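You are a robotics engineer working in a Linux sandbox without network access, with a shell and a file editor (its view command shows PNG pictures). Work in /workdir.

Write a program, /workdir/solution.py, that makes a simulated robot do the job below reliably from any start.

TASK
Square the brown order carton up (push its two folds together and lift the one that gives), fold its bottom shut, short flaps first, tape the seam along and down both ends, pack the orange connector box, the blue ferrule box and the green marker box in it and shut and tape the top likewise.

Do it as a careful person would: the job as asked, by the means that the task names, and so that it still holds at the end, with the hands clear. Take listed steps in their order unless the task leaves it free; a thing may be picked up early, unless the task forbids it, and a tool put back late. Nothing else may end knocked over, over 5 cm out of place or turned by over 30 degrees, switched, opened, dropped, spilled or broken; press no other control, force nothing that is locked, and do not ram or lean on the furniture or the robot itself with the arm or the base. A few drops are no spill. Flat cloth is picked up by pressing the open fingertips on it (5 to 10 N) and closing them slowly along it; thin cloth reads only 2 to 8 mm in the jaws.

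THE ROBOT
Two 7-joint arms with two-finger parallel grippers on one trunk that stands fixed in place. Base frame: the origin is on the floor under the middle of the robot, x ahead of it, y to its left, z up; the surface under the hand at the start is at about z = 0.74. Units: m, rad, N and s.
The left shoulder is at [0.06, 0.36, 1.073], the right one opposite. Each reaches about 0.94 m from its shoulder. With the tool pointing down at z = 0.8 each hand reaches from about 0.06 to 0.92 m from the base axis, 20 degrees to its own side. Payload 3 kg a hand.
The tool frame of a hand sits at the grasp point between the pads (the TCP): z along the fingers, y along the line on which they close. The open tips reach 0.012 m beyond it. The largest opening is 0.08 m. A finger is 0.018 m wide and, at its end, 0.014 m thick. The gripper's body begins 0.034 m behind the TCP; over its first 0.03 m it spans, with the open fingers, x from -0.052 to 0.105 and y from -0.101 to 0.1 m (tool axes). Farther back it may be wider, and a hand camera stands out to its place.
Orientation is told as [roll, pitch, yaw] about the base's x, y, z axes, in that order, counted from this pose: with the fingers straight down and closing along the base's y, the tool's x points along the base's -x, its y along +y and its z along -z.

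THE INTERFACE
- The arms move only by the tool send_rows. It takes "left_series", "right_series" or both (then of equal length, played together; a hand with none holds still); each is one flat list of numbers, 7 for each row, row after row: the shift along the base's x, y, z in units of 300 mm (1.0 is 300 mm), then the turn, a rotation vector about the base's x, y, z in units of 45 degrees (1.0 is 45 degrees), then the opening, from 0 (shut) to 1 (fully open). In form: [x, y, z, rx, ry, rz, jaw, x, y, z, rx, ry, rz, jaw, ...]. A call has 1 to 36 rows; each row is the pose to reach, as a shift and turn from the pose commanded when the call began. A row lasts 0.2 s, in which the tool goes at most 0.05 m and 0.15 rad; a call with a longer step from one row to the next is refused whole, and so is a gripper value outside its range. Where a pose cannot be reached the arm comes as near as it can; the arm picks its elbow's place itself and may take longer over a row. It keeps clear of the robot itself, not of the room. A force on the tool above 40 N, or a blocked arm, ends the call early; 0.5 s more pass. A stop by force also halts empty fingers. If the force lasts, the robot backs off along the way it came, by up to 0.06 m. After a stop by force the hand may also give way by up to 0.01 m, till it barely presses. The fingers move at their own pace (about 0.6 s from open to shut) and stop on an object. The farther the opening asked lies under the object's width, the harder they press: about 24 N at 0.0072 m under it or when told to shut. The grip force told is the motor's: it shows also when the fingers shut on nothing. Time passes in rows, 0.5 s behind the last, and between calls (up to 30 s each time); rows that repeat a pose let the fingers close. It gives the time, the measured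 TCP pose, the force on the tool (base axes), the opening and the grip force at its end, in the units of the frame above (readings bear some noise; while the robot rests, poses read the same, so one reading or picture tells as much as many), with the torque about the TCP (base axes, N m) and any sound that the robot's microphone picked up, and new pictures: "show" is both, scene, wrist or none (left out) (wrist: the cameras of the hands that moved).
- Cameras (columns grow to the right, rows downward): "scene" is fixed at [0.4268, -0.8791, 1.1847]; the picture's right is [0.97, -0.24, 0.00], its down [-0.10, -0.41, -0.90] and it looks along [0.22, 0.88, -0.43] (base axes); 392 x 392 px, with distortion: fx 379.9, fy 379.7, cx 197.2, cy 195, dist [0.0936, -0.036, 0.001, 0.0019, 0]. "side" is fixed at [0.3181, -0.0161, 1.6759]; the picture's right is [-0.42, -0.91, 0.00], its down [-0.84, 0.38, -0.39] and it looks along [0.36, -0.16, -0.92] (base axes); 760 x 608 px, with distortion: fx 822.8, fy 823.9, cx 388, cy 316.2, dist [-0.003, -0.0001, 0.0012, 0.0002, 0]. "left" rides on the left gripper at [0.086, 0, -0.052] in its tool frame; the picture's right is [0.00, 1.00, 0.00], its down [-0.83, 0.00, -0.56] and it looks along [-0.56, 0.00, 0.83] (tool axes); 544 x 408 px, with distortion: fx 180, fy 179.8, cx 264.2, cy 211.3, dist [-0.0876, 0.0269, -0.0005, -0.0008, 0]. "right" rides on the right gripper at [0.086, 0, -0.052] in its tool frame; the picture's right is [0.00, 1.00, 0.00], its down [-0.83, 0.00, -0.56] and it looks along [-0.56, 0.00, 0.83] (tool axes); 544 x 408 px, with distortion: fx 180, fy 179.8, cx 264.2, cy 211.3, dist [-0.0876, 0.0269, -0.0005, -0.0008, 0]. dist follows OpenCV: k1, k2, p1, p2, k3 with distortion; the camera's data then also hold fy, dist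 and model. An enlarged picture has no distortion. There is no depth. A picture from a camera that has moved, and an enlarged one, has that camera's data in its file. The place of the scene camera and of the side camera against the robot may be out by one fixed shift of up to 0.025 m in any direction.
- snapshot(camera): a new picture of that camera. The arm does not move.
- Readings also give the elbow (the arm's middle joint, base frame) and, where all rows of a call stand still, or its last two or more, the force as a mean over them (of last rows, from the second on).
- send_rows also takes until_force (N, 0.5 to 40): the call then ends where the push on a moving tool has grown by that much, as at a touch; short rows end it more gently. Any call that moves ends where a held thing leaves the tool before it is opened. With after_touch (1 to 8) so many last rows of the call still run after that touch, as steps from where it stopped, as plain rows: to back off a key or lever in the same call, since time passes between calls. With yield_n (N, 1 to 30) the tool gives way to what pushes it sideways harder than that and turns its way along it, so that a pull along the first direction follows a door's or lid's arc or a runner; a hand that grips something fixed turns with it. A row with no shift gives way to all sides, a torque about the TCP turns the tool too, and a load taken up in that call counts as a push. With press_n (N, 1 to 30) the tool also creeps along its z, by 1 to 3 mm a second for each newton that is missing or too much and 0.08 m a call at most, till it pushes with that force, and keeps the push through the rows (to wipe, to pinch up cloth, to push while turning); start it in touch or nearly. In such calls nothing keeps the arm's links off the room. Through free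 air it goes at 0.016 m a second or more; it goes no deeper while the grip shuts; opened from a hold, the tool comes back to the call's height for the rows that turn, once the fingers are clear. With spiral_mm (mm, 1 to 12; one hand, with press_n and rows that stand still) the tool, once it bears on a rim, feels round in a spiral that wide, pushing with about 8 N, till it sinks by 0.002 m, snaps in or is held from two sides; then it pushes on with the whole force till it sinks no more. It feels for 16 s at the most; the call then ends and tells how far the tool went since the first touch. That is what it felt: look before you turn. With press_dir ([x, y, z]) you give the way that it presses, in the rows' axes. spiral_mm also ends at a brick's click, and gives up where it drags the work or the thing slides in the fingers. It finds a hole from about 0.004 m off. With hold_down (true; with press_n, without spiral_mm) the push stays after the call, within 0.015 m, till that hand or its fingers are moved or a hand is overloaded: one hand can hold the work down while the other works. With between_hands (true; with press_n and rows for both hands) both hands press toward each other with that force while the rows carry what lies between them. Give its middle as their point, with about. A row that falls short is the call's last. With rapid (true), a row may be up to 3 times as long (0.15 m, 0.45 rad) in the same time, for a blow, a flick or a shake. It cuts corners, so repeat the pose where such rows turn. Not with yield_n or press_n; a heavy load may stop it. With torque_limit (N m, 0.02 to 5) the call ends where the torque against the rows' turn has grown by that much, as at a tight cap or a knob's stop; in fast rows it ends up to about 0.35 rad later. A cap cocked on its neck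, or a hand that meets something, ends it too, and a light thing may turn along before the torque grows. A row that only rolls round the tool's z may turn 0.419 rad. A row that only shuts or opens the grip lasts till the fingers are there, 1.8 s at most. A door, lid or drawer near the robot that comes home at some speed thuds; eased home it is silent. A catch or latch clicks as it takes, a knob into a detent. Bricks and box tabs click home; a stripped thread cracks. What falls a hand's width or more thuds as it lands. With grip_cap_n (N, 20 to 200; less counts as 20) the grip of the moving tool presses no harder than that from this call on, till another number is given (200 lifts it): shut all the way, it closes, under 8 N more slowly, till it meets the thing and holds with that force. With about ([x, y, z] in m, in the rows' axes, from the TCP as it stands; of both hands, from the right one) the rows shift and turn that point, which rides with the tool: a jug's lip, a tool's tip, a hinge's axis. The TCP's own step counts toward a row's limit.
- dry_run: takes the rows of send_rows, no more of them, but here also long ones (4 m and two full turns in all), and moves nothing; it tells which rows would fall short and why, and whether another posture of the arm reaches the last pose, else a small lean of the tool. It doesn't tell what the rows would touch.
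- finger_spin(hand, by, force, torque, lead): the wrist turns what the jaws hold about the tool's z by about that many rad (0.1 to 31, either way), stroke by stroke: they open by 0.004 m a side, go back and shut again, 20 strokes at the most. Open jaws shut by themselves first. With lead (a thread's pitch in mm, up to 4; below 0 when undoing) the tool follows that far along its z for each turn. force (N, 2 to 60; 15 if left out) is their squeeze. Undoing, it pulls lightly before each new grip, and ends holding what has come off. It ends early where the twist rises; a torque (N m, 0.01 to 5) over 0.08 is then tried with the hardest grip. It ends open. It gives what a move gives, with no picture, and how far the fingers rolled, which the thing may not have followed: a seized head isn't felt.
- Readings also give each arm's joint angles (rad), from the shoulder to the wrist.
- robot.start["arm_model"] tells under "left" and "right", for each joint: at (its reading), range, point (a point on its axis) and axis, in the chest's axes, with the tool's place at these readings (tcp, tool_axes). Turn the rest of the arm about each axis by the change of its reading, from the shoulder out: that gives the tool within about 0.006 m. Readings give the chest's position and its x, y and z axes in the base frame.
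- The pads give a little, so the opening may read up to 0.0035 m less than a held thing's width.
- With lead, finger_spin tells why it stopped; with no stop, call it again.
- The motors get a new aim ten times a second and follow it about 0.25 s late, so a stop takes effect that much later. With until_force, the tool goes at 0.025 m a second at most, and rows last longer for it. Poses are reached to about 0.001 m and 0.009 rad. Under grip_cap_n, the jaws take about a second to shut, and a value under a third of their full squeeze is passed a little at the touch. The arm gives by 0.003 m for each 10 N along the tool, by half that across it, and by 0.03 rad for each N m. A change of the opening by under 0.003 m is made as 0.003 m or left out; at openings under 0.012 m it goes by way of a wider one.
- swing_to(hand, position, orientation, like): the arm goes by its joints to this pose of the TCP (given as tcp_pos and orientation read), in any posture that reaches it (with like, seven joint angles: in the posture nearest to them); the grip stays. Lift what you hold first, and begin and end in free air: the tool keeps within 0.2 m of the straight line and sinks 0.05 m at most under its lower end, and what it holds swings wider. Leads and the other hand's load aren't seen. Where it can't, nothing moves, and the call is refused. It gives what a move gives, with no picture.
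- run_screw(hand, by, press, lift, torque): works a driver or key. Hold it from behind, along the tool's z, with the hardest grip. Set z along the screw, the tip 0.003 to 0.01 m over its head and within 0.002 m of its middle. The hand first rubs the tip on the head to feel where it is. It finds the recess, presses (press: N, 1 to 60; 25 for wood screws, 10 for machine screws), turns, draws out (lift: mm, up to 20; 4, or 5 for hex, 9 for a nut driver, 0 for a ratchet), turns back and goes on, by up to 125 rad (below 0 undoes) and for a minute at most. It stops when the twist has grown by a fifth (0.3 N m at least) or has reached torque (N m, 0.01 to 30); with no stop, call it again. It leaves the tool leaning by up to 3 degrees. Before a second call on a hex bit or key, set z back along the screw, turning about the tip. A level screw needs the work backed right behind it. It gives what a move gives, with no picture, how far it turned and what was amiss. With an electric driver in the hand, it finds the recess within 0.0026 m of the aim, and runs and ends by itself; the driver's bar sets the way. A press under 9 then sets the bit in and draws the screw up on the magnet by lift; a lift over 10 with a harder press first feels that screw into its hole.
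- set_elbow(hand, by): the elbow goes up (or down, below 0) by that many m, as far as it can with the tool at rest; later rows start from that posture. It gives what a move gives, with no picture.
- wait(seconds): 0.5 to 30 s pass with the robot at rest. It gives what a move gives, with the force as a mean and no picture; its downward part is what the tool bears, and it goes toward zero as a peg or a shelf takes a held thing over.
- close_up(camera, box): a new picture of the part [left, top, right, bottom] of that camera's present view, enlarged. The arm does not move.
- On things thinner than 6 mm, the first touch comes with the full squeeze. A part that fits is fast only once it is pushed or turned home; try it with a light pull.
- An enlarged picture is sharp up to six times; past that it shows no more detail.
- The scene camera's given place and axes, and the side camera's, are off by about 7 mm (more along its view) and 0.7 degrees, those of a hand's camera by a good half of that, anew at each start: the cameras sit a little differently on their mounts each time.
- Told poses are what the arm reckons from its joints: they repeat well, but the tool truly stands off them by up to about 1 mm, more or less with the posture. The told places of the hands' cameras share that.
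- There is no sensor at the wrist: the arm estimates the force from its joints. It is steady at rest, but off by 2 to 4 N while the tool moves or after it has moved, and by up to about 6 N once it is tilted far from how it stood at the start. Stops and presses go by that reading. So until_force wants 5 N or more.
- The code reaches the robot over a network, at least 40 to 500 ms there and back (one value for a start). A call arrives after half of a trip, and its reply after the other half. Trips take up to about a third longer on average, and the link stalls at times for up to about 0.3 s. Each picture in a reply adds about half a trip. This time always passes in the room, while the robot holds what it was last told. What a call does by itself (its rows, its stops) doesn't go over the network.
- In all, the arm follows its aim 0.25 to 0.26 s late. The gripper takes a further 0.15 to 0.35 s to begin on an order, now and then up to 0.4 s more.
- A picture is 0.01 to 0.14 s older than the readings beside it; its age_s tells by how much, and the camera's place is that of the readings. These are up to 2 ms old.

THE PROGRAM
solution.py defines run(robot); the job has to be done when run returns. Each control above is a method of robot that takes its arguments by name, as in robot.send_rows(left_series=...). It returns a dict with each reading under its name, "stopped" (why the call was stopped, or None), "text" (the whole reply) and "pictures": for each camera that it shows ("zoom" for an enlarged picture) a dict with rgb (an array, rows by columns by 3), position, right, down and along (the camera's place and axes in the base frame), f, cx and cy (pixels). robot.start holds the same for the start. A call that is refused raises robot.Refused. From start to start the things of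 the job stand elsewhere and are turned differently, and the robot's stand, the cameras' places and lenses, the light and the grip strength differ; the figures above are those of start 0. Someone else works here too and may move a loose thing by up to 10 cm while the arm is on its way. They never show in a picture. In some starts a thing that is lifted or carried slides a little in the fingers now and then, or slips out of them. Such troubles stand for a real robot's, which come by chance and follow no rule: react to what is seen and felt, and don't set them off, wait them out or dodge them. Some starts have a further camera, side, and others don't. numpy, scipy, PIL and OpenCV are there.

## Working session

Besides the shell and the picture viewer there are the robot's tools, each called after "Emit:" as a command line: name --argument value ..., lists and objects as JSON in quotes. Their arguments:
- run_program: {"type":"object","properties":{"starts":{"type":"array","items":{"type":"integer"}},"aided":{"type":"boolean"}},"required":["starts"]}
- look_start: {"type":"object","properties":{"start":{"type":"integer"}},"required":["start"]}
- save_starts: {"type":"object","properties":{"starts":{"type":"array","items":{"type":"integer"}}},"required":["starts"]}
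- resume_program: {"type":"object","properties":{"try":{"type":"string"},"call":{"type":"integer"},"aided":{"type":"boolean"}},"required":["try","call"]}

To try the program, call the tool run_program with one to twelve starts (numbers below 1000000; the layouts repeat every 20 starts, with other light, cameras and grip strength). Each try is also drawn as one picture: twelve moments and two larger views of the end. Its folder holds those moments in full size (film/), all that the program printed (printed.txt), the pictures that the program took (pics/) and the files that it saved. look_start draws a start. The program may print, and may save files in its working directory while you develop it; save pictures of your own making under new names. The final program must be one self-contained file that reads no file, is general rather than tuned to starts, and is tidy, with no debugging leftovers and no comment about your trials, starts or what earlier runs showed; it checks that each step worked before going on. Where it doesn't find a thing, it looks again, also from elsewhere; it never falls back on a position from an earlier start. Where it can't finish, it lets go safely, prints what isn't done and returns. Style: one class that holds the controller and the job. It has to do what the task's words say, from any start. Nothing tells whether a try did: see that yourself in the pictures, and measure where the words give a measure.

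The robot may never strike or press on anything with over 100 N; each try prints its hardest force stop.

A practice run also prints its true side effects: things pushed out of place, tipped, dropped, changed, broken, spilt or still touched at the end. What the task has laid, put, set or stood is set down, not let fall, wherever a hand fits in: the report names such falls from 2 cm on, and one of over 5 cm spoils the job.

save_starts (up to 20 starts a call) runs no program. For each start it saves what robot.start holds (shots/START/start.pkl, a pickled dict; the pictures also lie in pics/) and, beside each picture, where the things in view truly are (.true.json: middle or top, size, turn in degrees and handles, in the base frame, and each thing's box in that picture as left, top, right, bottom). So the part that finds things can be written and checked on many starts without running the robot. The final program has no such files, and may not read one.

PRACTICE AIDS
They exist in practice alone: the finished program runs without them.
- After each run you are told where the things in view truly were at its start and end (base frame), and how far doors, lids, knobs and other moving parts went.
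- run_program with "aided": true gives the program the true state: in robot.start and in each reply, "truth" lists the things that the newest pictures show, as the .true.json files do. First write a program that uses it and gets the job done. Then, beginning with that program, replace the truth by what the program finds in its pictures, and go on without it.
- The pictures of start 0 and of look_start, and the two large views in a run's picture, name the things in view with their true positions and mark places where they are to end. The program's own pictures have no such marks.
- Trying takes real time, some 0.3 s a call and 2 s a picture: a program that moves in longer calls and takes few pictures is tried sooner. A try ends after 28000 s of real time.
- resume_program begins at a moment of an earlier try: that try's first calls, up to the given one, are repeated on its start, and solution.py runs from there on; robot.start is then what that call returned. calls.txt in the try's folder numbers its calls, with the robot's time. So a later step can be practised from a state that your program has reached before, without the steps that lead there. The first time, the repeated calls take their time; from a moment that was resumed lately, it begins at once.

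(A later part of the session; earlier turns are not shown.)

```bash
cd /workdir && ls && cat dev/r196.py && cat mkf.sh mkt.sh && diff -r src src_095 | head -300
```

```text
__pycache__
dev
lg
lgs
m.py
m_scene.png
m_side.png
mk.sh
mkf.sh
mkt.sh
mont.py
pics
rect.py
runs
shots
solution.py
src
src_058
src_067
src_084
src_086
src_095
start0
summ.py
v.png
v2.png
vw
w.png

import json
from PIL import Image
def _load(n):
    p = '/workdir/runs/095_start196/pics/' + n
    d = json.load(open(p + '.json')); d['rgb'] = np.array(Image.open(p + '.png').convert('RGB')); return d
class _Cont(Dev):
    def feed(s, *names):
        it = iter(map(_load, names))
        s.look = lambda *h, cut=.22: [make_view(next(it), s.mounts[k], cut) for k in h]
    def go(s):
        s.move = s.adopt_pose = s.untwist = lambda *a, **k: None
        s.feed('002_left', '003_right', '005_left', '006_right'); s.survey()
        s.gun_home = s.gun; s.centre, s.heading, s.height, s.flaps = PACK_PLACE, 12, DEPTH + 0.008, np.full(4, -44.)
        s.feed('202_left', '203_right'); s.find_carton(-44, -44)
        del s.look, s.move, s.adopt_pose, s.untwist
        for n in BOXES: s.boxes[n] = s.centre, 90
        name, *setting = PACKING[2]
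        s.boxes[name] = over(s.aim['left'][0]), -90
        try:
            s.find_box(name)
            VARIANT(s, name, setting)
            s.repeat(partial(s.pack_box, name, *setting), 'could not pack', 6)
            s.boxes_inside(s.find_carton(-44, -44))
            s.fold_top()
        except s.failures as e:
            print('FAILED', repr(e))
def VARIANT(s, name, setting): pass
def run(robot):
    _Cont(robot).go()
#!/bin/bash
cd /workdir; cat src/head.py src/see.py src/ctrl.py src/look.py src/job.py > solution.py; python3 -m py_compile solution.py
#!/bin/bash
cd /workdir; ./mk.sh src/head.py src/see.py src/ctrl.py src/look.py src/job.py src/truth.py "$@"
diff -r src/job.py src_095/job.py
245c245
<             if max(abs(np.maximum(self.flaps, -44) - (short, long) * 2)) < 20:
---
>             if max(abs(self.flaps - (short, long) * 2)) < 20:
286,289c286,287
<         sag = min(*self.flaps[0::2] + 47, 0)    # the fingers have to get under a flap that was pressed farther out
<         way = [(sag - 35, 0.15, FAST), (sag - 52, 0.11, FAST), (sag - 55, 0.075, EASY), (-40, 0.066), (-20, 0.062), (0, 0.06),
<                (30, 0.058), (60, 0.052), (90, 0.047), (118, 0.045), (90, 0.047, EASY), (50, 0.055, EASY), (10, 0.08, BRISK),
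<                (-10, 0.15, FAST)]
---
>         way = [(-35, 0.15, FAST), (-52, 0.11, FAST), (-55, 0.075, EASY), (-40, 0.066), (-20, 0.062), (0, 0.06), (30, 0.058),
>                (60, 0.052), (90, 0.047), (118, 0.045), (90, 0.047, EASY), (50, 0.055, EASY), (10, 0.08, BRISK), (-10, 0.15, FAST)]
292,294c290,292
<         hold, sag = top + left * 0.04, min(*self.flaps[1::2] + 47, 0)
<         reach = [(sag - 50, 0.15, FAST), (sag - 75, 0.11, FAST)]
<         rise = [(sag - 72, 0.062, EASY), (-45, 0.06), (-20, 0.06), (0, 0.06), (20, 0.06), (40, 0.058), (60, 0.056), (72, 0.055)]
---
>         hold = top + left * 0.04
>         reach = [(-50, 0.15, FAST), (-75, 0.11, FAST)]
>         rise = [(-72, 0.062, EASY), (-45, 0.06), (-20, 0.06), (0, 0.06), (20, 0.06), (40, 0.058), (60, 0.056), (72, 0.055)]
304,305c302
<         """Sets a box on the carton's floor, or on a box that fell in; the hand leans to clear the end walls."""
<         self.move(right=[to(REST['right'], upright())])
---
>         """Sets a box on the carton's floor; the hand leans to clear the end walls."""
311,314d307
<         if np.linalg.norm(offset) < 0.25:    # it fell so near that the hand may shift the carton in taking it
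<             self.park_box(name)
<             self.find_carton(-44, -44)
<             return False
318,328c311,314
<         self.boxes[name] = over(goal), self.heading + 90
<         try:
<             return self.carry_box(name, [
<                 to(grip + Z * 0.05), to(over(grip, 0.21)), to(goal + Z * 0.16, hold), to(goal + Z * 0.055),
<                 to(goal + Z * 0.01, pace=SLOW), to(goal, pace=CREEP), *[to(jaw=self.sizes[name][1] / OPENING + 0.11)] * 5,
<                 to(goal - hold[:, 2] * 0.02, pace=EASY), to(goal + Z * 0.2)])
<         except RuntimeError:
<             self.retreat()
<             if name not in self.boxes_inside(self.find_carton(-44, -44)):
<                 raise
<             return True
---
>         return self.carry_box(name, [
>             to(grip + Z * 0.05), to(over(grip, 0.21)), to(goal + Z * 0.16, hold), to(goal + Z * 0.03),
>             to(goal + Z * 0.01, pace=SLOW), to(goal, pace=CREEP), *[to(jaw=self.sizes[name][1] / OPENING + 0.11)] * 5,
>             to(goal - hold[:, 2] * 0.02, pace=EASY), to(goal + Z * 0.2)])
331a318
>         self.move(right=[to(REST['right'], upright())])
333c320
<             self.repeat(partial(self.pack_box, name, *setting), 'could not pack the ' + name, 6)
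---
>             self.repeat(partial(self.pack_box, name, *setting), 'could not pack the ' + name)
diff -r src/look.py src_095/look.py
116c116
<                 self.flaps = np.array([min((self.flaps[side], *range(-70, 91, 10)), key=partial(misfit, side)) for side in range(4)])
---
>                 self.flaps = np.array([min((self.flaps[side], *range(-60, 91, 10)), key=partial(misfit, side)) for side in range(4)])
132c132
<                 if sum(draw(view, opening)['opening'][view[name.split()[0]] == 1].sum() for view in views) > 60}
---
>                 if sum((draw(view, opening)['opening'] * view[name.split()[0]]).sum() for view in views) > 60}
Only in src_095: solution_clean.py
```

```bash
cd /workdir && ls runs/095_start196/pics | grep png | head -12 && sed -i "s/'005_left', '006_right'/'006_left', '007_right'/" dev/r196.py && ls runs/095_start196/pics | grep -E '^20[0-5].*png' && sed -n 186,194p runs/095_start196/calls.txt | cut -c1-200 && ./mkt.sh dev/r196.py && cat src/job.py
```

```text
000_left.png
000_right.png
000_scene.png
000_side.png
002_left.png
003_right.png
006_left.png
007_right.png
009_left.png
013_left.png
018_left.png
022_left.png
202_left.png
203_right.png
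186 472.5 s snapshot
187 474.4 s send_rows
188 476.8 s send_rows
189 478.4 s send_rows
190 478.6 s snapshot
191 480.8 s send_rows
192 481.1 s snapshot
193 482.5 s send_rows
194 484.3 s send_rows

    # ---------------------------------------------------------------- the small boxes

    def pick_box(self, name, least_lean):
        """Takes a box across its width with the left hand, looking again on the way down; returns place and lean."""
        for attempt in range(7):
            centre, heading = self.boxes[name]
            x, y, _ = centre - SHOULDERS['left']
            lean = np.interp(np.hypot(x, y), (0.25, 0.35), (30, 0))    # the arm cannot fold up any nearer
            handy = np.degrees(np.arctan2(y, x)) if lean else -75
            heading = handy + wrap(heading - handy, 180)
            hold = leaning(-along(heading), lean, 1)
            back = hold[:, 2] * -0.13
            level = max(back[2], self.aim['left'][0][2] - TABLE)
            self.move([to(over(centre + back, level), hold, 1), to(centre + back)])
            self.find_box(name)
            (centre, seen), (_, width, height), lean = self.boxes[name], self.sizes[name], max(lean, least_lean)
            if np.linalg.norm(self.aim['left'][0] - centre - back) > 0.03:
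                continue
            grip = centre + Z * (height - np.interp(lean, (0, 17), (0.011, 0.002)))
            jaw = (width + (0.015 if attempt < 2 else 0.009)) / OPENING
            self.move([to(centre + Z * (height + 0.028), leaning(-along(heading + wrap(seen - heading, 180)), lean, 1), jaw)])
            free = self.reach('left', grip)
            if free and self.box_between_fingers(name):
                self.move([to(jaw=0)])
                if abs(self.width('left') - width) < 0.008:
                    return grip, lean
            self.move([to(jaw=jaw), to(grip + Z * 0.1)])
            if not free and attempt in (2, 4):
                self.drag_box(name)
        raise RuntimeError('could not take the ' + name)

    def drag_box(self, name):
        """Makes room for the fingers: their shut tips press on a box and drag it away from its nearest neighbour."""
        centre, heading = self.boxes[name]
        away = min((centre - place for other, (place, _) in self.boxes.items() if other != name), key=np.linalg.norm)
        away, top = away * 0.03 / np.linalg.norm(away), centre + Z * (self.sizes[name][2] + 0.018)
        self.move([to(jaw=0), to(top + Z * 0.02), to(top, pace=SLOW)])
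        self.move([to()] * 8 + [to(top + away, pace=CREEP)], press_n=8, press_dir=[0, 0, -1])
        self.move([to(top + away + Z * 0.07)])
        self.adopt_pose(['left'])
        self.boxes[name] = centre + away, heading

    def carry_box(self, name, path):
        """Leads the held box along a path and tells whether it stayed in the hand; if not, finds it."""
        try:
            self.move(path)
            return True
        except InterruptedError:
            self.boxes[name] = over(self.aim['left'][0]), self.boxes[name][1]
            self.move([to(over(self.aim['left'][0], 0.3), jaw=1)])
            self.find_box(name)
            return False

    def park_box(self, name):
        def room(place):
            return min(np.linalg.norm(place - centre) for other, (centre, _) in self.boxes.items() if other != name)

        grip, lean = self.pick_box(name, 0)
        place = next((place for place in PARKING if room(place) > 0.075), max(PARKING, key=room))
        goal = place + Z * (grip[2] - TABLE + 0.001)
        self.boxes[name] = place, -90
        return self.carry_box(name, [to(grip + Z * 0.05), to(goal + Z * 0.05, leaning(Y, lean, 1)), to(goal + Z * 0.008),
                                     to(goal, pace=SLOW), to(jaw=0.88), to(goal + Z * 0.09)])

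    def clear_work_place(self):
        for name in sorted(BOXES, key=lambda name: np.linalg.norm(self.boxes[name][0] - PARKING[1])):
            self.repeat(partial(self.park_box, name), 'could not set the %s aside' % name)

    # ---------------------------------------------------------------- squaring up

    def lay_flat_carton(self):
        """Slides the flat carton before the robot, with the fold that gives to the right."""
        def press(inward, part, height, pace):
            spot = turn(Z, swing * part) @ inward
            return to(self.centre + (FLAT_PLACE - self.centre) * part - spot * reach + Z * (height + 0.012),
                      leaning(spot, 0), 0, pace)

        for _ in range(7):
            self.find_flat_carton()
            swing = wrap(-90 - self.heading)
            if abs(swing) < 4 and np.linalg.norm(self.centre - FLAT_PLACE) < 0.02:
                return
            swing = np.clip(swing, -50, 50)
            inward = along(-90 - swing / 2)
            reach = 1 / np.max(np.abs(turn(Z, -self.heading) @ inward)[:2] / (FLAT_HALF - 0.035))
            self.move_both(press, inward, (0, 0.09, FAST), (0, 0.02, FAST), (0, 0.007, CREEP),
                           (0.5, 0.007, EASY), (1, 0.007, EASY), (1, 0.06, FAST))
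            self.centre, self.heading = FLAT_PLACE, self.heading + swing
        raise RuntimeError('could not slide the flat carton into place')

    def square_up(self):
        """Pushes the folds together, lifts the one that gives and folds it past square to tire the creases."""
        self.lay_flat_carton()
        right = along(self.heading)
        floor = self.centre - right * 0.08    # middle of the wall that stays on the table

        def stop(place, height, lean, pace=FAST):
            return tip_at(floor + right * place + Z * height, leaning(right, lean), pace=pace)

        def fold(place, height, lean, pace=FAST):
            return tip_at(floor + right * place + Z * height, leaning(-right, lean), pace=pace)

        def lift(angle, bite, sag, lean, pace=SLOW):
            sin, cos = np.sin(np.radians(angle)), np.cos(np.radians(angle))
            return fold(0.11 + 0.16 * cos - bite, 0.003 + 0.16 * sin - sag, lean, pace)

        self.move([stop(-0.125, 0.06, 0), stop(-0.122, 0.015, 1), stop(-0.122, 0.0037, 1, CREEP),
                   stop(-0.105, 0.0037, 8, 0.003)],
                  [fold(0.285, 0.06, 0), fold(0.282, 0.015, 8), fold(0.282, 0.008, 8), fold(0.263, 0.008, 8)])
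        self.move([to()] * 5 + [stop(-0.108, 0.009, 20), stop(-0.11, 0.015, 33), to()],
                  [lift(8, 0.007, 0, 8), lift(15, 0.005, 0.001, 8), lift(25, 0.002, 0.002, 8), lift(35, 0, 0.003, 8),
                   lift(45, -0.002, 0.004, 8), lift(60, -0.003, 0.005, 0), lift(75, -0.004, 0.006, -8),
                   lift(88, -0.005, 0.006, -17)])
        self.move([stop(-0.2, 0.05, 30), stop(-0.25, 0.18, 10)])
        self.move(right=[*(lift(angle, -0.005, 0.005, -17, 0.012) for angle in (100, 115, 126)),
                         *(lift(angle, -0.012, 0.001, -17, EASY) for angle in (115, 100, 85)),
                         lift(70, -0.012, 0.001, -10, EASY), lift(60, -0.03, -0.04, 0, BRISK)])
        self.centre = floor + right * 0.01
        found = self.fit_carton(self.overlook(self.centre, 0.33), sleeve_model, (60,), (15,))
        return found is not None and found[0] > 45

    # ---------------------------------------------------------------- handling the carton

    def axes(self, height=0.0):
        """The carton's middle at a height, its long axis (away from the robot) and its short one (to the left)."""
        return self.centre + Z * height, along(self.heading), along(self.heading + 90)

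    @staticmethod
    def clamp(axis, inward, middle, half, roll, lean, pace=FAST):
        """A hand lying nearly level against a wall, rolled about the axis between the hands."""
        return tip_at(middle - inward * half, leaning(inward, lean, 1, turn(axis, roll) @ -Z), 1, pace)

    def level_hands(self, axis, middle):
        """Brings both hands, lying nearly level, to either side above a point."""
        for hand, side in zip(HANDS, (1, -1)):
            self.swing(hand, *self.clamp(axis, side * axis, middle + Z * 0.1, 0.19, 45, 65)[:2], LEVEL_HAND)

    def stand_up(self):
        """Squeezes the lying sleeve square and stands it on its top flaps."""
        right = along(self.heading)
        middle, goal = self.centre + Z * 0.09, FLAT_PLACE + (0.03, 0.06, 0.1315)
        shift, clamp = goal - middle, partial(self.clamp, right)
        self.level_hands(right, middle)
        self.move_both(clamp, right, (middle + Z * 0.01, 0.16, 45, 77),
                       (middle, 0.14, 45, 77, EASY), (middle, 0.11, 45, 77, CREEP))
        self.carry(middle, [to(Z * 0.04, pace=EASY), to(Z * 0.08, turn(right, -30), pace=0.02),
                            to(shift / 2 + Z * 0.06, turn(right, -60), pace=0.02),
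                            to(shift + Z * 0.02, turn(right, -90), pace=0.02), to(shift + Z * 0.004, pace=SLOW)], 15)
        self.move_both(clamp, right, (goal, 0.109, -45, 77, 0.003), (goal, 0.122, -45, 77, CREEP),
                       (goal, 0.17, -45, 77), (goal + Z * 0.12, 0.2, -45, 50))
        self.centre, self.heading = on_table((*goal[:2], self.heading + 180))
        self.height = FLAP + DEPTH + 0.0055
        self.find_carton(0, 0)

    def turn_by_flap(self):
        """Takes the carton by its near long flap, which still stands up, and turns it to the work place."""
        def flap(part, rise, pace):
            heading = self.heading + (WORK_HEADING - self.heading) * part
            centre = self.centre + (WORK_PLACE - self.centre) * part
            return to(centre + along(heading + 90) * HALF_SHORT + Z * (self.height + FLAP - 0.022 + rise),
                      upright(heading - 180), pace=pace)

        self.move([to(*flap(0, 0.06, FAST)[:2], 0.6), flap(0, 0, BRISK), to(jaw=0)], [to(REST['right'])])
        turned = self.width('left') > 0.001
        with suppress(InterruptedError):
            if turned:
                self.move([flap(0, 0.003, FAST), *(flap(part, 0.003, EASY) for part in (0.25, 0.5, 0.75, 1)), flap(1, 0, FAST)])
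        self.move([to(jaw=0.6), to(self.aim['left'][0] + Z * 0.06)])
        if turned:
            position, rotation, _ = self.aim['left']
            self.heading = np.degrees(np.arctan2(rotation[1, 0], rotation[0, 0]))
            self.centre = over(position) - along(self.heading + 90) * HALF_SHORT
        self.find_carton(0, 0)
        return np.linalg.norm(self.centre - WORK_PLACE) < 0.035 and abs(self.heading - WORK_HEADING) < 12

    def shift(self, place):
        """Cages two opposite corners in the open fingers and slides the carton toward a place and the work heading."""
        swing = WORK_HEADING - self.heading
        if np.linalg.norm(self.centre - place) < 0.02 and abs(swing) < 7:
            return True
        swing /= 1 + abs(swing) // 105
        half = np.array([HALF_LONG, HALF_SHORT, 0]) + BOARD / 2

        def cage(signs, part, gap, rise, pace):
            rotation = turn(Z, self.heading + swing * part)
            corner = self.centre + (place - self.centre) * part + rotation @ (signs * half)
            inward = -rotation @ signs / np.sqrt(2)
            return to(corner + inward * (0.031 - gap) + Z * (self.height - 0.014 + rise), leaning(inward, 0), 1, pace)

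        corners = [np.array([x, y, 0]) for x in (1, -1) for y in (1, -1)]
        leftmost = max(corners, key=lambda signs: Y @ turn(Z, self.heading + swing / 2) @ (signs * half))
        self.move_both(cage, leftmost, (0, 0.016, 0.1, FAST), (0, 0.016, 0, BRISK), (0, 0.001, 0, CREEP),
                       *((part, 0.001, 0, EASY) for part in np.arange(1, 7) / 6), (1, 0.012, 0, SLOW), (1, 0.016, 0.1, FAST))
        self.centre, self.heading = place, self.heading + swing
        self.find_carton(*self.flaps[:2])
        return False

    def slide_carton(self, place):
        self.repeat(partial(self.shift, place), 'could not slide the carton into place', 6)

    def turn_over(self):
        """Rolls the carton onto its far end and on onto its taped bottom."""
        middle, ahead, left = self.axes(0.125)
        right, clamp = -left, partial(self.clamp, -left)

        def roll(middle, goal):
            shift = goal - middle
            self.carry(middle, [to(Z * 0.03, pace=EASY), to(Z * 0.055, turn(right, -30), pace=0.02),
                                to(shift / 2 + Z * 0.058, turn(right, -60), pace=0.02),
                                to(shift + Z * 0.02, turn(right, -90), pace=0.02),
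                                to(shift + Z * 0.004, pace=SLOW)], 12)

        self.level_hands(right, middle)
        self.move_both(clamp, right, (middle, 0.13, 45, 77),
                       (middle, 0.1, 45, 77, EASY), (middle, 0.081, 45, 77, CREEP))
        on_end = PACK_PLACE + Z * 0.1145
        roll(middle, on_end)
        middle, goal = on_end - ahead * 0.012 + Z * 0.015, PACK_PLACE + Z * 0.071 + ahead * 0.015
        self.move_both(clamp, right, (on_end, 0.08, -45, 77, 0.003), (on_end, 0.1, -45, 77, CREEP))
        self.adopt_pose(HANDS)
        self.move_both(clamp, right, (on_end + Z * 0.02, 0.11, -45, 77), (middle + Z * 0.02, 0.11, 22, 77),
                       (middle + Z * 0.02, 0.11, 90, 77), (middle, 0.1, 90, 77, EASY), (middle, 0.081, 90, 77, CREEP))
        roll(middle, goal)
        self.move_both(clamp, right, (goal, 0.08, 0, 77, 0.003), (goal, 0.1, 0, 77, CREEP), (goal, 0.13, 0, 77),
                       (goal + Z * 0.18, 0.19, -30, 50))
        self.centre, self.height = PACK_PLACE, DEPTH + 0.008
        self.find_carton(0, 0)

    # ---------------------------------------------------------------- the flaps

    def long_flap(self, inward, angle, radius, pace=SLOW):
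        """A waypoint with both fingertips on the outside of a long flap."""
        hinge, rotation = self.centre + Z * (self.height - 0.0045) - inward * HALF_SHORT, leaning(inward, 40)
        return to(on_flap(hinge, inward, angle, radius, 0.0135) - rotation[:, 2] * 0.003, rotation, 1, pace)

    def bend_flaps(self, waypoints, axis, way, short, long):
        """Both hands bend the two flaps across an axis, till the short and the long flaps stand about as given."""
        for _ in range(3):
            try:
                self.move_both(waypoints, -self.axes()[axis], *way)
            except RuntimeError:
                self.retreat()
            self.find_carton(short, long)
            if max(abs(np.maximum(self.flaps, -44) - (short, long) * 2)) < 20:
                return
        raise RuntimeError('the flaps do not stay as they are bent')

    def press_long_flaps(self, *approach):
        """Creases both long flaps down; they spring back half way."""
        self.bend_flaps(self.long_flap, 2, [*approach, (75, 0.055), (90, 0.055), (90, 0.055),
                                            (60, 0.056, 0.02), (30, 0.06, 0.02), (0, 0.13, FAST)], 90, 43)

    def fold_bottom(self):
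< truncated lines 278-324 >
...------------------------ packing

    def pack_box(self, name, lean, place, height):
        """Sets a box on the carton's floor, or on a box that fell in; the hand leans to clear the end walls."""
        self.move(right=[to(REST['right'], upright())])
        floor, ahead, left = self.axes()
        offset = self.boxes[name][0] - floor
        if abs(offset @ ahead) < HALF_LONG and abs(offset @ left) < HALF_SHORT:
            print('the %s slipped out of the fingers into the carton' % name)
            return True
        if np.linalg.norm(offset) < 0.25:    # it fell so near that the hand may shift the carton in taking it
            self.park_box(name)
            self.find_carton(-44, -44)
            return False
        grip, held = self.pick_box(name, 17)
        goal = floor + ahead * place + left * 0.005 + Z * (height + self.sizes[name][2] - BOXES[name][2])
        hold = turn(left, -lean) @ leaning(left, held, 1)
        self.boxes[name] = over(goal), self.heading + 90
        try:
            return self.carry_box(name, [
                to(grip + Z * 0.05), to(over(grip, 0.21)), to(goal + Z * 0.16, hold), to(goal + Z * 0.055),
                to(goal + Z * 0.01, pace=SLOW), to(goal, pace=CREEP), *[to(jaw=self.sizes[name][1] / OPENING + 0.11)] * 5,
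                to(goal - hold[:, 2] * 0.02, pace=EASY), to(goal + Z * 0.2)])
        except RuntimeError:
            self.retreat()
            if name not in self.boxes_inside(self.find_carton(-44, -44)):
                raise
            return True

    def pack(self):
        self.spread_top()
        for name, *setting in PACKING:
            self.repeat(partial(self.pack_box, name, *setting), 'could not pack the ' + name, 6)
        missing = set(BOXES) - self.boxes_inside(self.find_carton(-44, -44))
        if missing:
            raise RuntimeError('not in the carton: ' + ', '.join(missing))

    # ---------------------------------------------------------------- the tape gun

    def gun_grip(self):
        """Where the fingers take the gun as it lies, and the same point in the gun's frame."""
        (centre, heading), grip = self.gun, np.array(GUN_LIES[self.gun_lie][-1])
        return centre + turn(Z, heading) @ grip + Z * GUN_HALF_WIDTH, grip

    def over_gun(self, hand):
        """Looks at the gun from above its handle; tells whether it still lies as it did."""
        place, heading = self.gun_grip()[0], self.gun[1]
        self.move(**{hand: [to(place + Z * 0.17, upright(heading), 1)]})
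        self.find_gun(hand)
        return np.linalg.norm(self.gun_grip()[0] - place) < 0.03 and abs(wrap(self.gun[1] - heading)) < 30

    def take_gun(self, hand):
        """Takes the gun by its handle or, if it stands on edge, by its top; tells whether the hand has it."""
        if not self.over_gun(hand):
            return False
        (place, grip), jaw = self.gun_grip(), 1 if 'edge' in self.gun_lie else 0.6
        self.move(**{hand: [to(place + Z * 0.055, upright(self.gun[1]), jaw)]})
        if self.reach(hand, place) and self.grip_gun(hand, grip):
            self.gun_home = self.gun_home or self.gun
            return True
        self.move(**{hand: [*[to(jaw=jaw)] * 3, to(place + Z * 0.1)]})
        return False

    def grip_gun(self, hand, grip):
        self.move(**{hand: [to(jaw=0)]})
        self.gun_in_hand = grip, GUN_HOLD
        return -0.004 < self.width(hand) - HANDLE_WIDTH < (0.04 if 'edge' in self.gun_lie else 0.004)

    def gun_at(self, roller, rotation, pace=FAST):
        """A waypoint that brings the gun's roller to a point, with the gun's axes as given."""
        grip, hold = self.gun_in_hand
        return to(roller + rotation @ (grip - ROLLER), rotation @ hold, pace=pace)

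    def on_seam(self, place, height, pitch, pace=FAST, aside=0.0):
        """The roller by the seam: `place` counts toward the robot, and at pitch 90 the nose is down."""
        top, ahead, left = self.axes(self.height)
        nose = turn(left, -pitch) @ -ahead
        return self.gun_at(top - ahead * place - left * aside + Z * height, frame(-left, nose), pace)

    def lay_gun_down(self, hand, centre, heading, *way, tilt=0):
        """Sets the gun on the table; one that stood on edge is tilted so far that it settles on a face."""
        rotation, jaw = turn(Z, heading) @ turn(X, tilt), min(self.width(hand) / OPENING + 0.33, 1)
        roller = centre + rotation @ (ROLLER + Z * GUN_HALF_WIDTH) + Z * GUN_HALF_WIDTH * np.sin(np.radians(tilt))
        above = self.gun_at(roller + Z * 0.03, rotation, BRISK)
        self.move(**{hand: [*way, above]})
        if np.linalg.norm(self.aim[hand][0] - above[0]) > 0.03:
            raise RuntimeError('the arm does not reach the place for the tape gun')
        self.reach(hand, self.gun_at(roller + Z * 0.002, rotation)[0], 15)
        self.move(**{hand: [*[to(jaw=jaw)] * 3, self.gun_at(roller + rotation @ Z * 0.12, rotation)]})
        self.gun = centre, heading

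    def put_gun_back(self):
        self.lay_gun_down('right', *self.gun_home, to(GUN_WAY, upright(self.gun_home[1])))

    def pass_gun(self):
        """The left hand, which holds the gun from its wrong face, hands it to the right one nose down."""
        grip = HAND_OVER + Z * 0.033
        self.move([to(GUN_WAY, upright(45)), to(HAND_OVER, frame(-Y, Z))])
        self.move(right=[to(grip - Y * 0.2, frame(Y, Z), 0.8), to(grip - Y * 0.06), to(grip, pace=EASY)])
        if not self.grip_gun('right', GUN_GRIP - X * 0.052):
            raise RuntimeError('could not pass the tape gun on')
        self.move([*[to(jaw=0.8)] * 5, to(HAND_OVER + Y * 0.1, pace=BRISK), to(REST['left'], upright())])
        self.gun_lie = 'right face'

    def make_room_for_gun(self):
        """Slides the carton aside if the gun lies so near it that a hand could not come down there."""
        floor, _, left = self.axes()
        if (floor - self.gun_grip()[0]) @ left < HALF_SHORT + 0.14:
            self.find_carton(90, 90)
            self.slide_carton(SIDE_PLACE)

    def gun_is_home(self):
        """Tells whether the gun lies as it was found; if not, brings it nearer to that.

        The left hand helps where the gun lies on its wrong face, too near for the right arm or turned away from it.
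        """
        place, heading = self.gun_grip()[0], wrap(self.gun[1] - 30) + 30
        handy = self.gun_lie != 'wrong face' and heading > -55 and np.linalg.norm(place - SHOULDERS['right']) > 0.31
        hand = 'right' if handy or heading > 40 or place[1] < -0.4 else 'left'
        if hand == 'left':
            self.move([to(HAND_OVER)], [to(MAKE_WAY, upright())])
            self.untwist(*HANDS)
        elif not self.over_gun(hand):
            return False
        (centre, heading), home = self.gun, self.gun_home
        if self.gun_lie == 'right face' and np.linalg.norm(centre - home[0]) < 0.025 and abs(wrap(heading - home[1])) < 15:
            return True
        if self.take_gun(hand):
            with self.minding_gun():
                lifted = self.aim[hand][0] + Z * 0.03
                self.move(**{hand: [to(lifted, pace=BRISK), to(np.minimum(lifted, GUN_SPOT + (0.06, 0, 1)), pace=BRISK)]})
                if (hand, self.gun_lie) == ('left', 'wrong face'):
                    self.pass_gun()
                    self.put_gun_back()
                elif (hand, self.gun_lie) == ('right', 'right face'):
                    self.lay_gun_down(hand, *home)
                else:
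                    self.lay_gun_down(hand, GUN_SPOT, 0, tilt=50 if hand == 'right' and 'edge' in self.gun_lie else 0)
        if hand == 'left':
            self.move([to(over(self.aim[hand][0], 0.34)), to(REST[hand], upright())])
            self.untwist(*HANDS)
        return False

    @contextmanager
    def minding_gun(self):
        """If the gun slips out of a hand, takes both hands clear and looks where it fell."""
        try:
            yield
        except InterruptedError as slip:
            below = over(self.aim['left' if 'left hand' in str(slip) else 'right'][0])
            self.move(*([to(self.aim[hand][0] + (0, side * 0.06, 0.1), jaw=1), to(REST[hand], upright())]
                        for hand, side in zip(HANDS, (1, -1))))
            self.untwist(*HANDS)
            self.gun = below, self.gun[1]
            self.find_gun('right')
            self.make_room_for_gun()

    # ---------------------------------------------------------------- taping

    def hold_flaps(self):
        """The left hand presses both long flaps down at the far end, a finger on each."""
        top, ahead, _ = self.axes(self.height)
        self.swing('left', top + ahead * 0.098 + Z * 0.17, leaning(-ahead, 45), ELBOW_OUT)
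        self.move([to(top + ahead * 0.098 + Z * height, None, jaw, pace) for height, jaw, pace in (
            (0.058, 1, FAST), (0.032, 0.85, SLOW), (0.017, 0.7, SLOW), (0.008, 0.6, CREEP))])

    def roller_on_seam(self):
        """Where the roller is, as place and height in the terms of on_seam."""
        top, ahead, _ = self.axes(self.height)
        (position, rotation, _), (grip, hold) = self.aim['right'], self.gun_in_hand
        roller = position + rotation @ hold.T @ (ROLLER - grip)
        return (top - roller) @ ahead, (roller - top)[2]

    def bring_gun(self, allowed):
        """Carries the gun gently to the carton's side; lays it back if it tips farther than allowed in the fingers."""
        self.repeat(partial(self.take_gun, 'right'), 'could not take the tape gun')
        lifted, at_first = self.aim['right'][0] + Z * 0.04, self.handle_in_fingers()
        for way in ([to(lifted, pace=SLOW), to(GUN_WAY, pace=0.02)], [self.on_seam(0.05, 0.045, 115, EASY, 0.15)]):
            self.move(right=way)
            self.raise_elbow('right')
            rise, tip = self.handle_in_fingers() - at_first
            self.gun_in_hand = GUN_GRIP - turn(Y, -tip) @ Z * rise, turn(Y, -tip) @ GUN_HOLD
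            if tip > allowed:
                self.put_gun_back()
                self.move(right=[to(REST['right'], upright())])
                self.untwist('right')
                return False
        return True

    def tape_along(self):
        """Rolls tape on from beyond the seam's middle to its near end."""
        seam = self.on_seam
        self.move(right=[seam(0.02, 0.04, 112), seam(-0.025, 0.033, 112, BRISK), seam(-0.025, 0.026, 112, SLOW)])
        self.move(right=[to()] * 14 + [seam(0.005, 0.026, 97, SLOW), seam(EDGE - 0.009, 0.026, 97, SLOW)],
                  press_n=11, press_dir=[0, 0, -1])
        self.gun_in_hand[0][0] -= self.roller_on_seam()[1] - ROLLER_RADIUS

    def tape_down(self):
        """Leads the tape round the edge and down the near wall while the left hand backs the far one, and cuts it."""
        top, ahead, _ = self.axes(self.height)
        seam, normal = self.on_seam, along(self.heading + self.skew)

        def back(gap, height, pace):
            return tip_at(top + ahead * (EDGE + gap) + Z * height, leaning(-normal, 45), pace=pace)

        def corner(angle, radius):
            sin, cos = np.sin(np.radians(angle)), np.cos(np.radians(angle))
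            return seam(EDGE + radius * sin, radius * cos, 97 + 69 * angle / 90, CREEP)

        self.move([to(), to(self.aim['left'][0] + Z * 0.02, pace=EASY), back(0.014, 0.014, EASY), back(0.012, -0.024, EASY),
                   back(0.001, -0.024, CREEP)],
                  [corner(0, 0.013), corner(30, 0.014), corner(60, 0.015), corner(90, 0.016)])
        self.adopt_pose(['right'])
        self.move(right=[seam(EDGE + 0.017, -0.009, 166, CREEP)])
        self.move(right=[to()] * 15 + [seam(EDGE + 0.017, -LEG, 166, 0.004), to()],
                  press_n=13, press_dir=[float(number) for number in normal])
        wall = self.roller_on_seam()[0] + 0.003
        for last in (129, 121, 113):
            self.move(right=[*(seam(wall, -LEG, last + more) for more in (16, 8, 0)), to()])
            if 'snap' in self.heard:
                break
        self.move([back(0.015, -0.024, EASY), back(0.015, 0.1, FAST)],
                  [seam(0.15, -LEG, 130, EASY), seam(0.15, 0.01, 105), seam(0.08, 0.02, 120, aside=0.17)])
        self.adopt_pose(HANDS)

    def tape_near_half(self):
        """Lays one strip and puts the gun back; tells whether the strip shows on the seam and the wall."""
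        self.slide_carton(WORK_PLACE)
        self.move(right=[to(REST['right'])])
        self.hold_flaps()
        with self.minding_gun():
            if any(map(self.bring_gun, (6, 8, 10, 20))):
                self.tape_along()
                self.tape_down()
                self.put_gun_back()
        self.repeat(self.gun_is_home, 'could not put the tape gun back', 10)
        self.move(right=[to(REST['right'], upright())])
        self.slide_carton(WORK_PLACE)
        return self.near_half_taped(self.find_carton(90, 90, back=0.08)[1:])

    def tape(self):
        """One strip toward each end, with a half turn of the carton between them; they overlap in the middle."""
        for half_turn in (0, 180):
            self.heading += half_turn
            self.repeat(self.tape_near_half, 'the tape does not stick', 6)

    # ---------------------------------------------------------------- the whole job

    @staticmethod
    def repeat(step, complaint, tries=4):
        """Repeats a step till it tells that it has worked."""
        if not any(step() for _ in range(tries)):
            raise RuntimeError(complaint)

    def erect(self):
        self.survey()
        self.clear_work_place()
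        self.repeat(self.square_up, 'the carton does not open')
        self.stand_up()
        self.repeat(self.turn_by_flap, 'could not turn the carton to the work place')

    def let_go(self):
        """Sets down what the hands hold and takes them clear."""
        self.adopt_pose(HANDS)
        with suppress(*self.failures):
            if self.holds('right') and self.gun_home:
                self.move(right=[to(self.aim['right'][0] + Z * 0.05, pace=EASY)])
                self.put_gun_back()
        for hand in filter(self.holds, HANDS):
            with suppress(*self.failures):
                self.reach(hand, over(self.aim[hand][0], 0.02))
        with suppress(*self.failures):
            self.retreat()

    def run(self):
        steps = [('square the carton up', self.erect), ('fold the bottom', self.fold_bottom), ('tape the bottom', self.tape),
                 ('turn the carton over', self.turn_over), ('pack the boxes', self.pack),
                 ('fold the top', self.fold_top), ('tape the top', self.tape)]
        for index, (_, step) in enumerate(steps):
            try:
                step()
            except self.failures as trouble:
                self.let_go()
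                print('Stopped: %s. Not done: %s.' % (trouble, ', '.join(name for name, _ in steps[index:])))
                return
        print('The carton is packed and taped.')


def run(robot):
    CartonPacker(robot).run()
```

Emit:
resume_program --try "095_start196" --call 190

```text
start 196: the program ran to its end; ended at 582 s after 46 calls; force stops 0; side effects: none; picture: runs/096_start196/film.png
truly, at the start (base frame, m): brown order carton middle [0.484, -0.185, 0.742], turned -108.0 degrees; orange connector box middle [0.308, 0.077, 0.76], turned -113.0 degrees; brown order carton inside top [0.442, -0.172, 0.823], turned -108.0 degrees; blue ferrule box middle [0.615, 0.023, 0.758], turned 81.0 degrees; green marker box middle [0.472, 0.118, 0.756], turned 180.0 degrees; brown order carton back wall middle [0.436, -0.338, 0.751], turned to 178.0 degrees (shut 90.0, open 0.0); brown order carton back bottom flap middle [0.349, -0.31, 0.751], turned to 0.0 degrees (shut 90.0, open 0.0); brown order carton back top flap middle [0.523, -0.365, 0.751], turned to 0.0 degrees (shut 90.0, open 0.0); brown order carton right bottom flap middle [0.343, -0.34, 0.745], turned to -0.0 degrees (shut 90.0, open 0.0); brown order carton left wall middle [0.494, -0.157, 0.748], turned to 2.0 degrees (shut 90.0, open 0.0); brown order carton front bottom flap middle [0.397, -0.158, 0.742], turned to 0.0 degrees (shut 90.0, open 0.0); brown order carton front top flap middle [0.572, -0.213, 0.742], turned to 0.0 degrees (shut 90.0, open 0.0); brown order carton left bottom flap middle [0.41, -0.13, 0.748], turned to 0.0 degrees (shut 90.0, open 0.0); brown order carton left top flap middle [0.577, -0.183, 0.748], turned to 0.0 degrees (shut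 90.0, open 0.0); carton leaflet middle [0.799, -0.28, 0.873], turned -90.0 degrees; blue tape gun middle [0.424, -0.616, 0.769], turned 10.0 degrees
truly, at the end (base frame, m): brown order carton middle [0.463, 0.011, 0.792], turned -173.0 degrees; orange connector box middle [0.45, 0.098, 0.765], turned -83.0 degrees; brown order carton inside top [0.452, 0.092, 0.748], turned -173.0 degrees; blue ferrule box middle [0.382, 0.087, 0.765], turned 99.0 degrees; green marker box middle [0.527, 0.106, 0.763], turned 97.0 degrees; brown order carton back top flap middle [0.438, 0.155, 0.88], turned to 25.8 degrees (shut 90.0, open 0.0); brown order carton front top flap middle [0.459, 0.036, 0.875], turned to 38.7 degrees (shut 90.0, open 0.0); brown order carton right top flap middle [0.378, 0.084, 0.84], turned to 88.2 degrees (shut 90.0, open 0.0); brown order carton back wall middle [0.435, 0.173, 0.792], turned to 92.4 degrees (shut 90.0, open 0.0); brown order carton left top flap middle [0.52, 0.099, 0.84], turned to 88.5 degrees (shut 90.0, open 0.0); brown order carton right wall middle [0.338, 0.078, 0.792], turned to 87.6 degrees (shut 90.0, open 0.0); brown order carton left wall middle [0.56, 0.106, 0.792], turned to 87.6 degrees (shut 90.0, open 0.0); brown order carton back bottom flap middle [0.44, 0.132, 0.742], turned to 90.0 degrees (shut 90.0, open 0.0); brown order carton front bottom flap middle [0.457, 0.052, 0.742], turned to 90.0 degrees (shut 90.0, open 0.0); brown order carton left bottom flap middle [0.52, 0.099, 0.745], turned to 89.8 degrees (shut 90.0, open 0.0)
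truly, parts that move: brown order carton back wall turns from 90 (shut) to 0 (open) degrees: 178 at the start, 89.9 to 178 on the way, 92.4 at the end; brown order carton back bottom flap turns from 90 (shut) to 0 (open) degrees: 0 at the start, 0 to 90.3 on the way, 90 at the end; brown order carton back top flap turns from 90 (shut) to 0 (open) degrees: 0 at the start, -121 to 71.5 on the way, 25.8 at the end; brown order carton right bottom flap turns from 90 (shut) to 0 (open) degrees: -0 at the start, -0 to 164.4 on the way, 89.8 at the end; brown order carton left wall turns from 90 (shut) to 0 (open) degrees: 2 at the start, 2 to 90.1 on the way, 87.6 at the end; brown order carton front bottom flap turns from 90 (shut) to 0 (open) degrees: 0 at the start, -0.1 to 90.3 on the way, 90 at the end; brown order carton front top flap turns from 90 (shut) to 0 (open) degrees: 0 at the start, -44.6 to 67.7 on the way, 38.7 at the end; brown order carton left bottom flap turns from 90 (shut) to 0 (open) degrees: 0 at the start, 0 to 165.7 on the way, 89.8 at the end
```

```bash
cd /workdir && cat runs/096_start196/printed.txt; cut -c1-220 runs/096_start196/log.txt | tail -80; sed -n 274,326p src/job.py
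```

```text
    V0 survey cpu0.7 flat [ 0.461 -0.261] -108 gun [ 0.427 -0.614] 10 [0.472 0.116] 180 [0.613 0.024] 81 [0.309 0.076] 67 [-1.  2.  3.  3.  1.  1.] [ 3.  0. 11.  5. -3.  3.]
    V0 carton [0.464 0.112] 10.9 d[-1.  2.] -1.1 [  2. -46. -45. -42. -45.] cpu0.1
       flaps [-50. -45. -42. -45.] 
    V1 orange connector box [0.596 0.267] 91 (0.09, 0.04, 0.052)
#2 t481 pack_box<go |r p[ 0.45 -0.28  1.08] 
#3 t483 pick_box<park_box |l p[0.596 0.267 0.87 ] 
    V2 orange connector box [0.592 0.267] 92 
#5 t484 pick_box<park_box |l p[0.592 0.267 0.809] 
#6 t487 pick_box<park_box |l p[0.592 0.268 0.77 ] F[-1.  3.  5.] 
    V3 between True [0.592 0.267] 92
#8 t489 pick_box<park_box |l p[0.593 0.267 0.77 ] w50.7 g40 M[-0.2  0.2 -0.1] 
#9 t493 carry_box<park_box |l p[0.801 0.324 0.86 ] 
#10 t497 overlook<find_carton |l p[0.415 0.281 1.077] |r p[ 0.414 -0.058  1.077] 
    V4 carton [0.45  0.088] 9.2 d[-15. -24.] -1.7 [  2. -45. -65. -43. -45.] cpu0.1
       flaps [-45. -65. -43. -45.] 
#13 t500 pack_box<go |r p[ 0.45  -0.279  1.081] 
#14 t504 pick_box<pack_box |l p[0.8   0.325 0.871] 
    V5 orange connector box [0.8   0.325] 91 
#16 t506 pick_box<pack_box |l p[0.8   0.325 0.808] 
#17 t508 pick_box<pack_box |l p[0.8   0.325 0.779] 
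    V6 between False [0.8   0.325] 91
#19 t510 pick_box<pack_box |l p[0.8   0.326 0.878] 
#20 t511 pick_box<pack_box |l p[0.8   0.325 0.87 ] 
    V7 orange connector box [0.706 0.334] 86 
#22 t513 pick_box<pack_box |l p[0.706 0.334 0.871] 
    V8 orange connector box [0.705 0.335] 88 
#24 t515 pick_box<pack_box |l p[0.706 0.335 0.809] 
#25 t517 pick_box<pack_box |l p[0.705 0.335 0.778] 
    V9 between True [0.705 0.335] 88
#27 t519 pick_box<pack_box |l p[0.705 0.335 0.778] w50.7 g40 M[ 0.  -0.  -0.2] 
#28 t527 carry_box<pack_box |l p[0.453 0.093 0.994] 
#29 t531 overlook<find_carton |l p[0.4   0.258 1.078] |r p[ 0.4   -0.082  1.078] 
    V10 carton [0.449 0.088] 9.2 d[-0. -1.] -0.1 [  2. -46. -65. -41. -45.] cpu0.1
       flaps [-46. -65. -41. -45.] 
    V10 inside {'blue ferrule box', 'orange connector box', 'green marker box'}
#33 t547 bend_flaps<fold_top |l p[0.514 0.097 0.846] e[-1.3 -0.8  0.7] |r p[0.384 0.077 0.846] 
#34 t550 bend_flaps<fold_top |l p[0.6   0.112 0.988] |r p[0.299 0.064 0.989] 
#35 t552 overlook<find_carton |l p[0.398 0.258 1.077] e[-1.2  0.2 -0.9] |r p[ 0.399 -0.082  1.078] 
    V11 carton [0.449 0.086] 7.1 d[-1. -1.] -2.0 [  2.  56. -65.  56. -45.] cpu0.1
       flaps [ 56. -65.  56. -45.] 
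#39 t561 fold_top<go |l p[0.444 0.126 0.856] e[ 0.9 -0.5  2.3] |r p[ 0.472 -0.105  0.828] 
#40 t567 fold_top<go |r p[0.453 0.05  0.877] e[ 0.2 -1.2  1.8] F[ 0. -6.  7.] 
#41 t575 fold_top<go |l p[0.445 0.126 0.882] e[1.  0.6 1.4] F[-2.  8.  2.] 
#42 t576 fold_top<go |l p[0.445 0.123 0.877] e[0.8 0.8 1.7] F[-1. 10.  5.] 
#43 t578 bend_flaps<press_long_flaps |l p[0.438 0.183 0.977] e[1.2 0.4 1.2] |r p[ 0.461 -0.01   0.975] 
#44 t582 overlook<find_carton |l p[0.399 0.257 1.079] |r p[ 0.398 -0.084  1.079] 
    V12 carton [0.448 0.092] 7.3 d[-0.  6.] 0.2 [ 2. 90. 28. 90. 41.] cpu0.1
       flaps [90. 28. 90. 41.] 
        way = [(0, 0.13, 0.028, FAST), (0, 0.073, 0.028, BRISK), (0, 0.073), (-25, 0.072), (-45, 0.063), (-70, 0.058),
               (-92, 0.058), (-60, 0.06, 0.0125, 0.02), (-30, 0.08, 0.0125, BRISK), (0, 0.15, 0.0125, FAST)]
        self.bend_flaps(partial(inside, HALF_SHORT), 2, way, 0, -44)
        self.bend_flaps(partial(inside, HALF_LONG), 1, way, -44, -44)

    def fold_top(self):
        """Folds the short flaps in and holds them there while the first long flap comes over them."""
        def short_flap(inward, angle, radius, pace=SLOW):
            hinge = self.centre + Z * (self.height - 0.008) - inward * HALF_LONG
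            rotation = leaning(inward, 25, -np.sign(inward[0]))
            return to(on_flap(hinge, inward, angle, radius, 0.0135) - rotation[:, 2] * 0.003, rotation, 1, pace)

        sag = min(*self.flaps[0::2] + 47, 0)    # the fingers have to get under a flap that was pressed farther out
        way = [(sag - 35, 0.15, FAST), (sag - 52, 0.11, FAST), (sag - 55, 0.075, EASY), (-40, 0.066), (-20, 0.062), (0, 0.06),
               (30, 0.058), (60, 0.052), (90, 0.047), (118, 0.045), (90, 0.047, EASY), (50, 0.055, EASY), (10, 0.08, BRISK),
               (-10, 0.15, FAST)]
        self.bend_flaps(short_flap, 1, way, 56, -44)
        top, _, left = self.axes(self.height)
        hold, sag = top + left * 0.04, min(*self.flaps[1::2] + 47, 0)
        reach = [(sag - 50, 0.15, FAST), (sag - 75, 0.11, FAST)]
        rise = [(sag - 72, 0.062, EASY), (-45, 0.06), (-20, 0.06), (0, 0.06), (20, 0.06), (40, 0.058), (60, 0.056), (72, 0.055)]
        self.move([to(hold + Z * 0.14, frame(-Z, left), 1), to(hold + Z * 0.07), to(hold + Z * 0.006, pace=SLOW)],
                  [self.long_flap(left, *setting) for setting in reach])
        self.move(right=[self.long_flap(left, *setting) for setting in rise])
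        self.move([to(hold + left * 0.015 + Z * 0.1, pace=BRISK), *(self.long_flap(-left, *setting) for setting in reach + rise)])
        self.press_long_flaps()

    # ---------------------------------------------------------------- packing

    def pack_box(self, name, lean, place, height):
        """Sets a box on the carton's floor, or on a box that fell in; the hand leans to clear the end walls."""
        self.move(right=[to(REST['right'], upright())])
        floor, ahead, left = self.axes()
        offset = self.boxes[name][0] - floor
        if abs(offset @ ahead) < HALF_LONG and abs(offset @ left) < HALF_SHORT:
            print('the %s slipped out of the fingers into the carton' % name)
            return True
        if np.linalg.norm(offset) < 0.25:    # it fell so near that the hand may shift the carton in taking it
            self.park_box(name)
            self.find_carton(-44, -44)
            return False
        grip, held = self.pick_box(name, 17)
        goal = floor + ahead * place + left * 0.005 + Z * (height + self.sizes[name][2] - BOXES[name][2])
        hold = turn(left, -lean) @ leaning(left, held, 1)
        self.boxes[name] = over(goal), self.heading + 90
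        try:
            return self.carry_box(name, [
                to(grip + Z * 0.05), to(over(grip, 0.21)), to(goal + Z * 0.16, hold), to(goal + Z * 0.055),
                to(goal + Z * 0.01, pace=SLOW), to(goal, pace=CREEP), *[to(jaw=self.sizes[name][1] / OPENING + 0.11)] * 5,
                to(goal - hold[:, 2] * 0.02, pace=EASY), to(goal + Z * 0.2)])
        except RuntimeError:
            self.retreat()
            if name not in self.boxes_inside(self.find_carton(-44, -44)):
```

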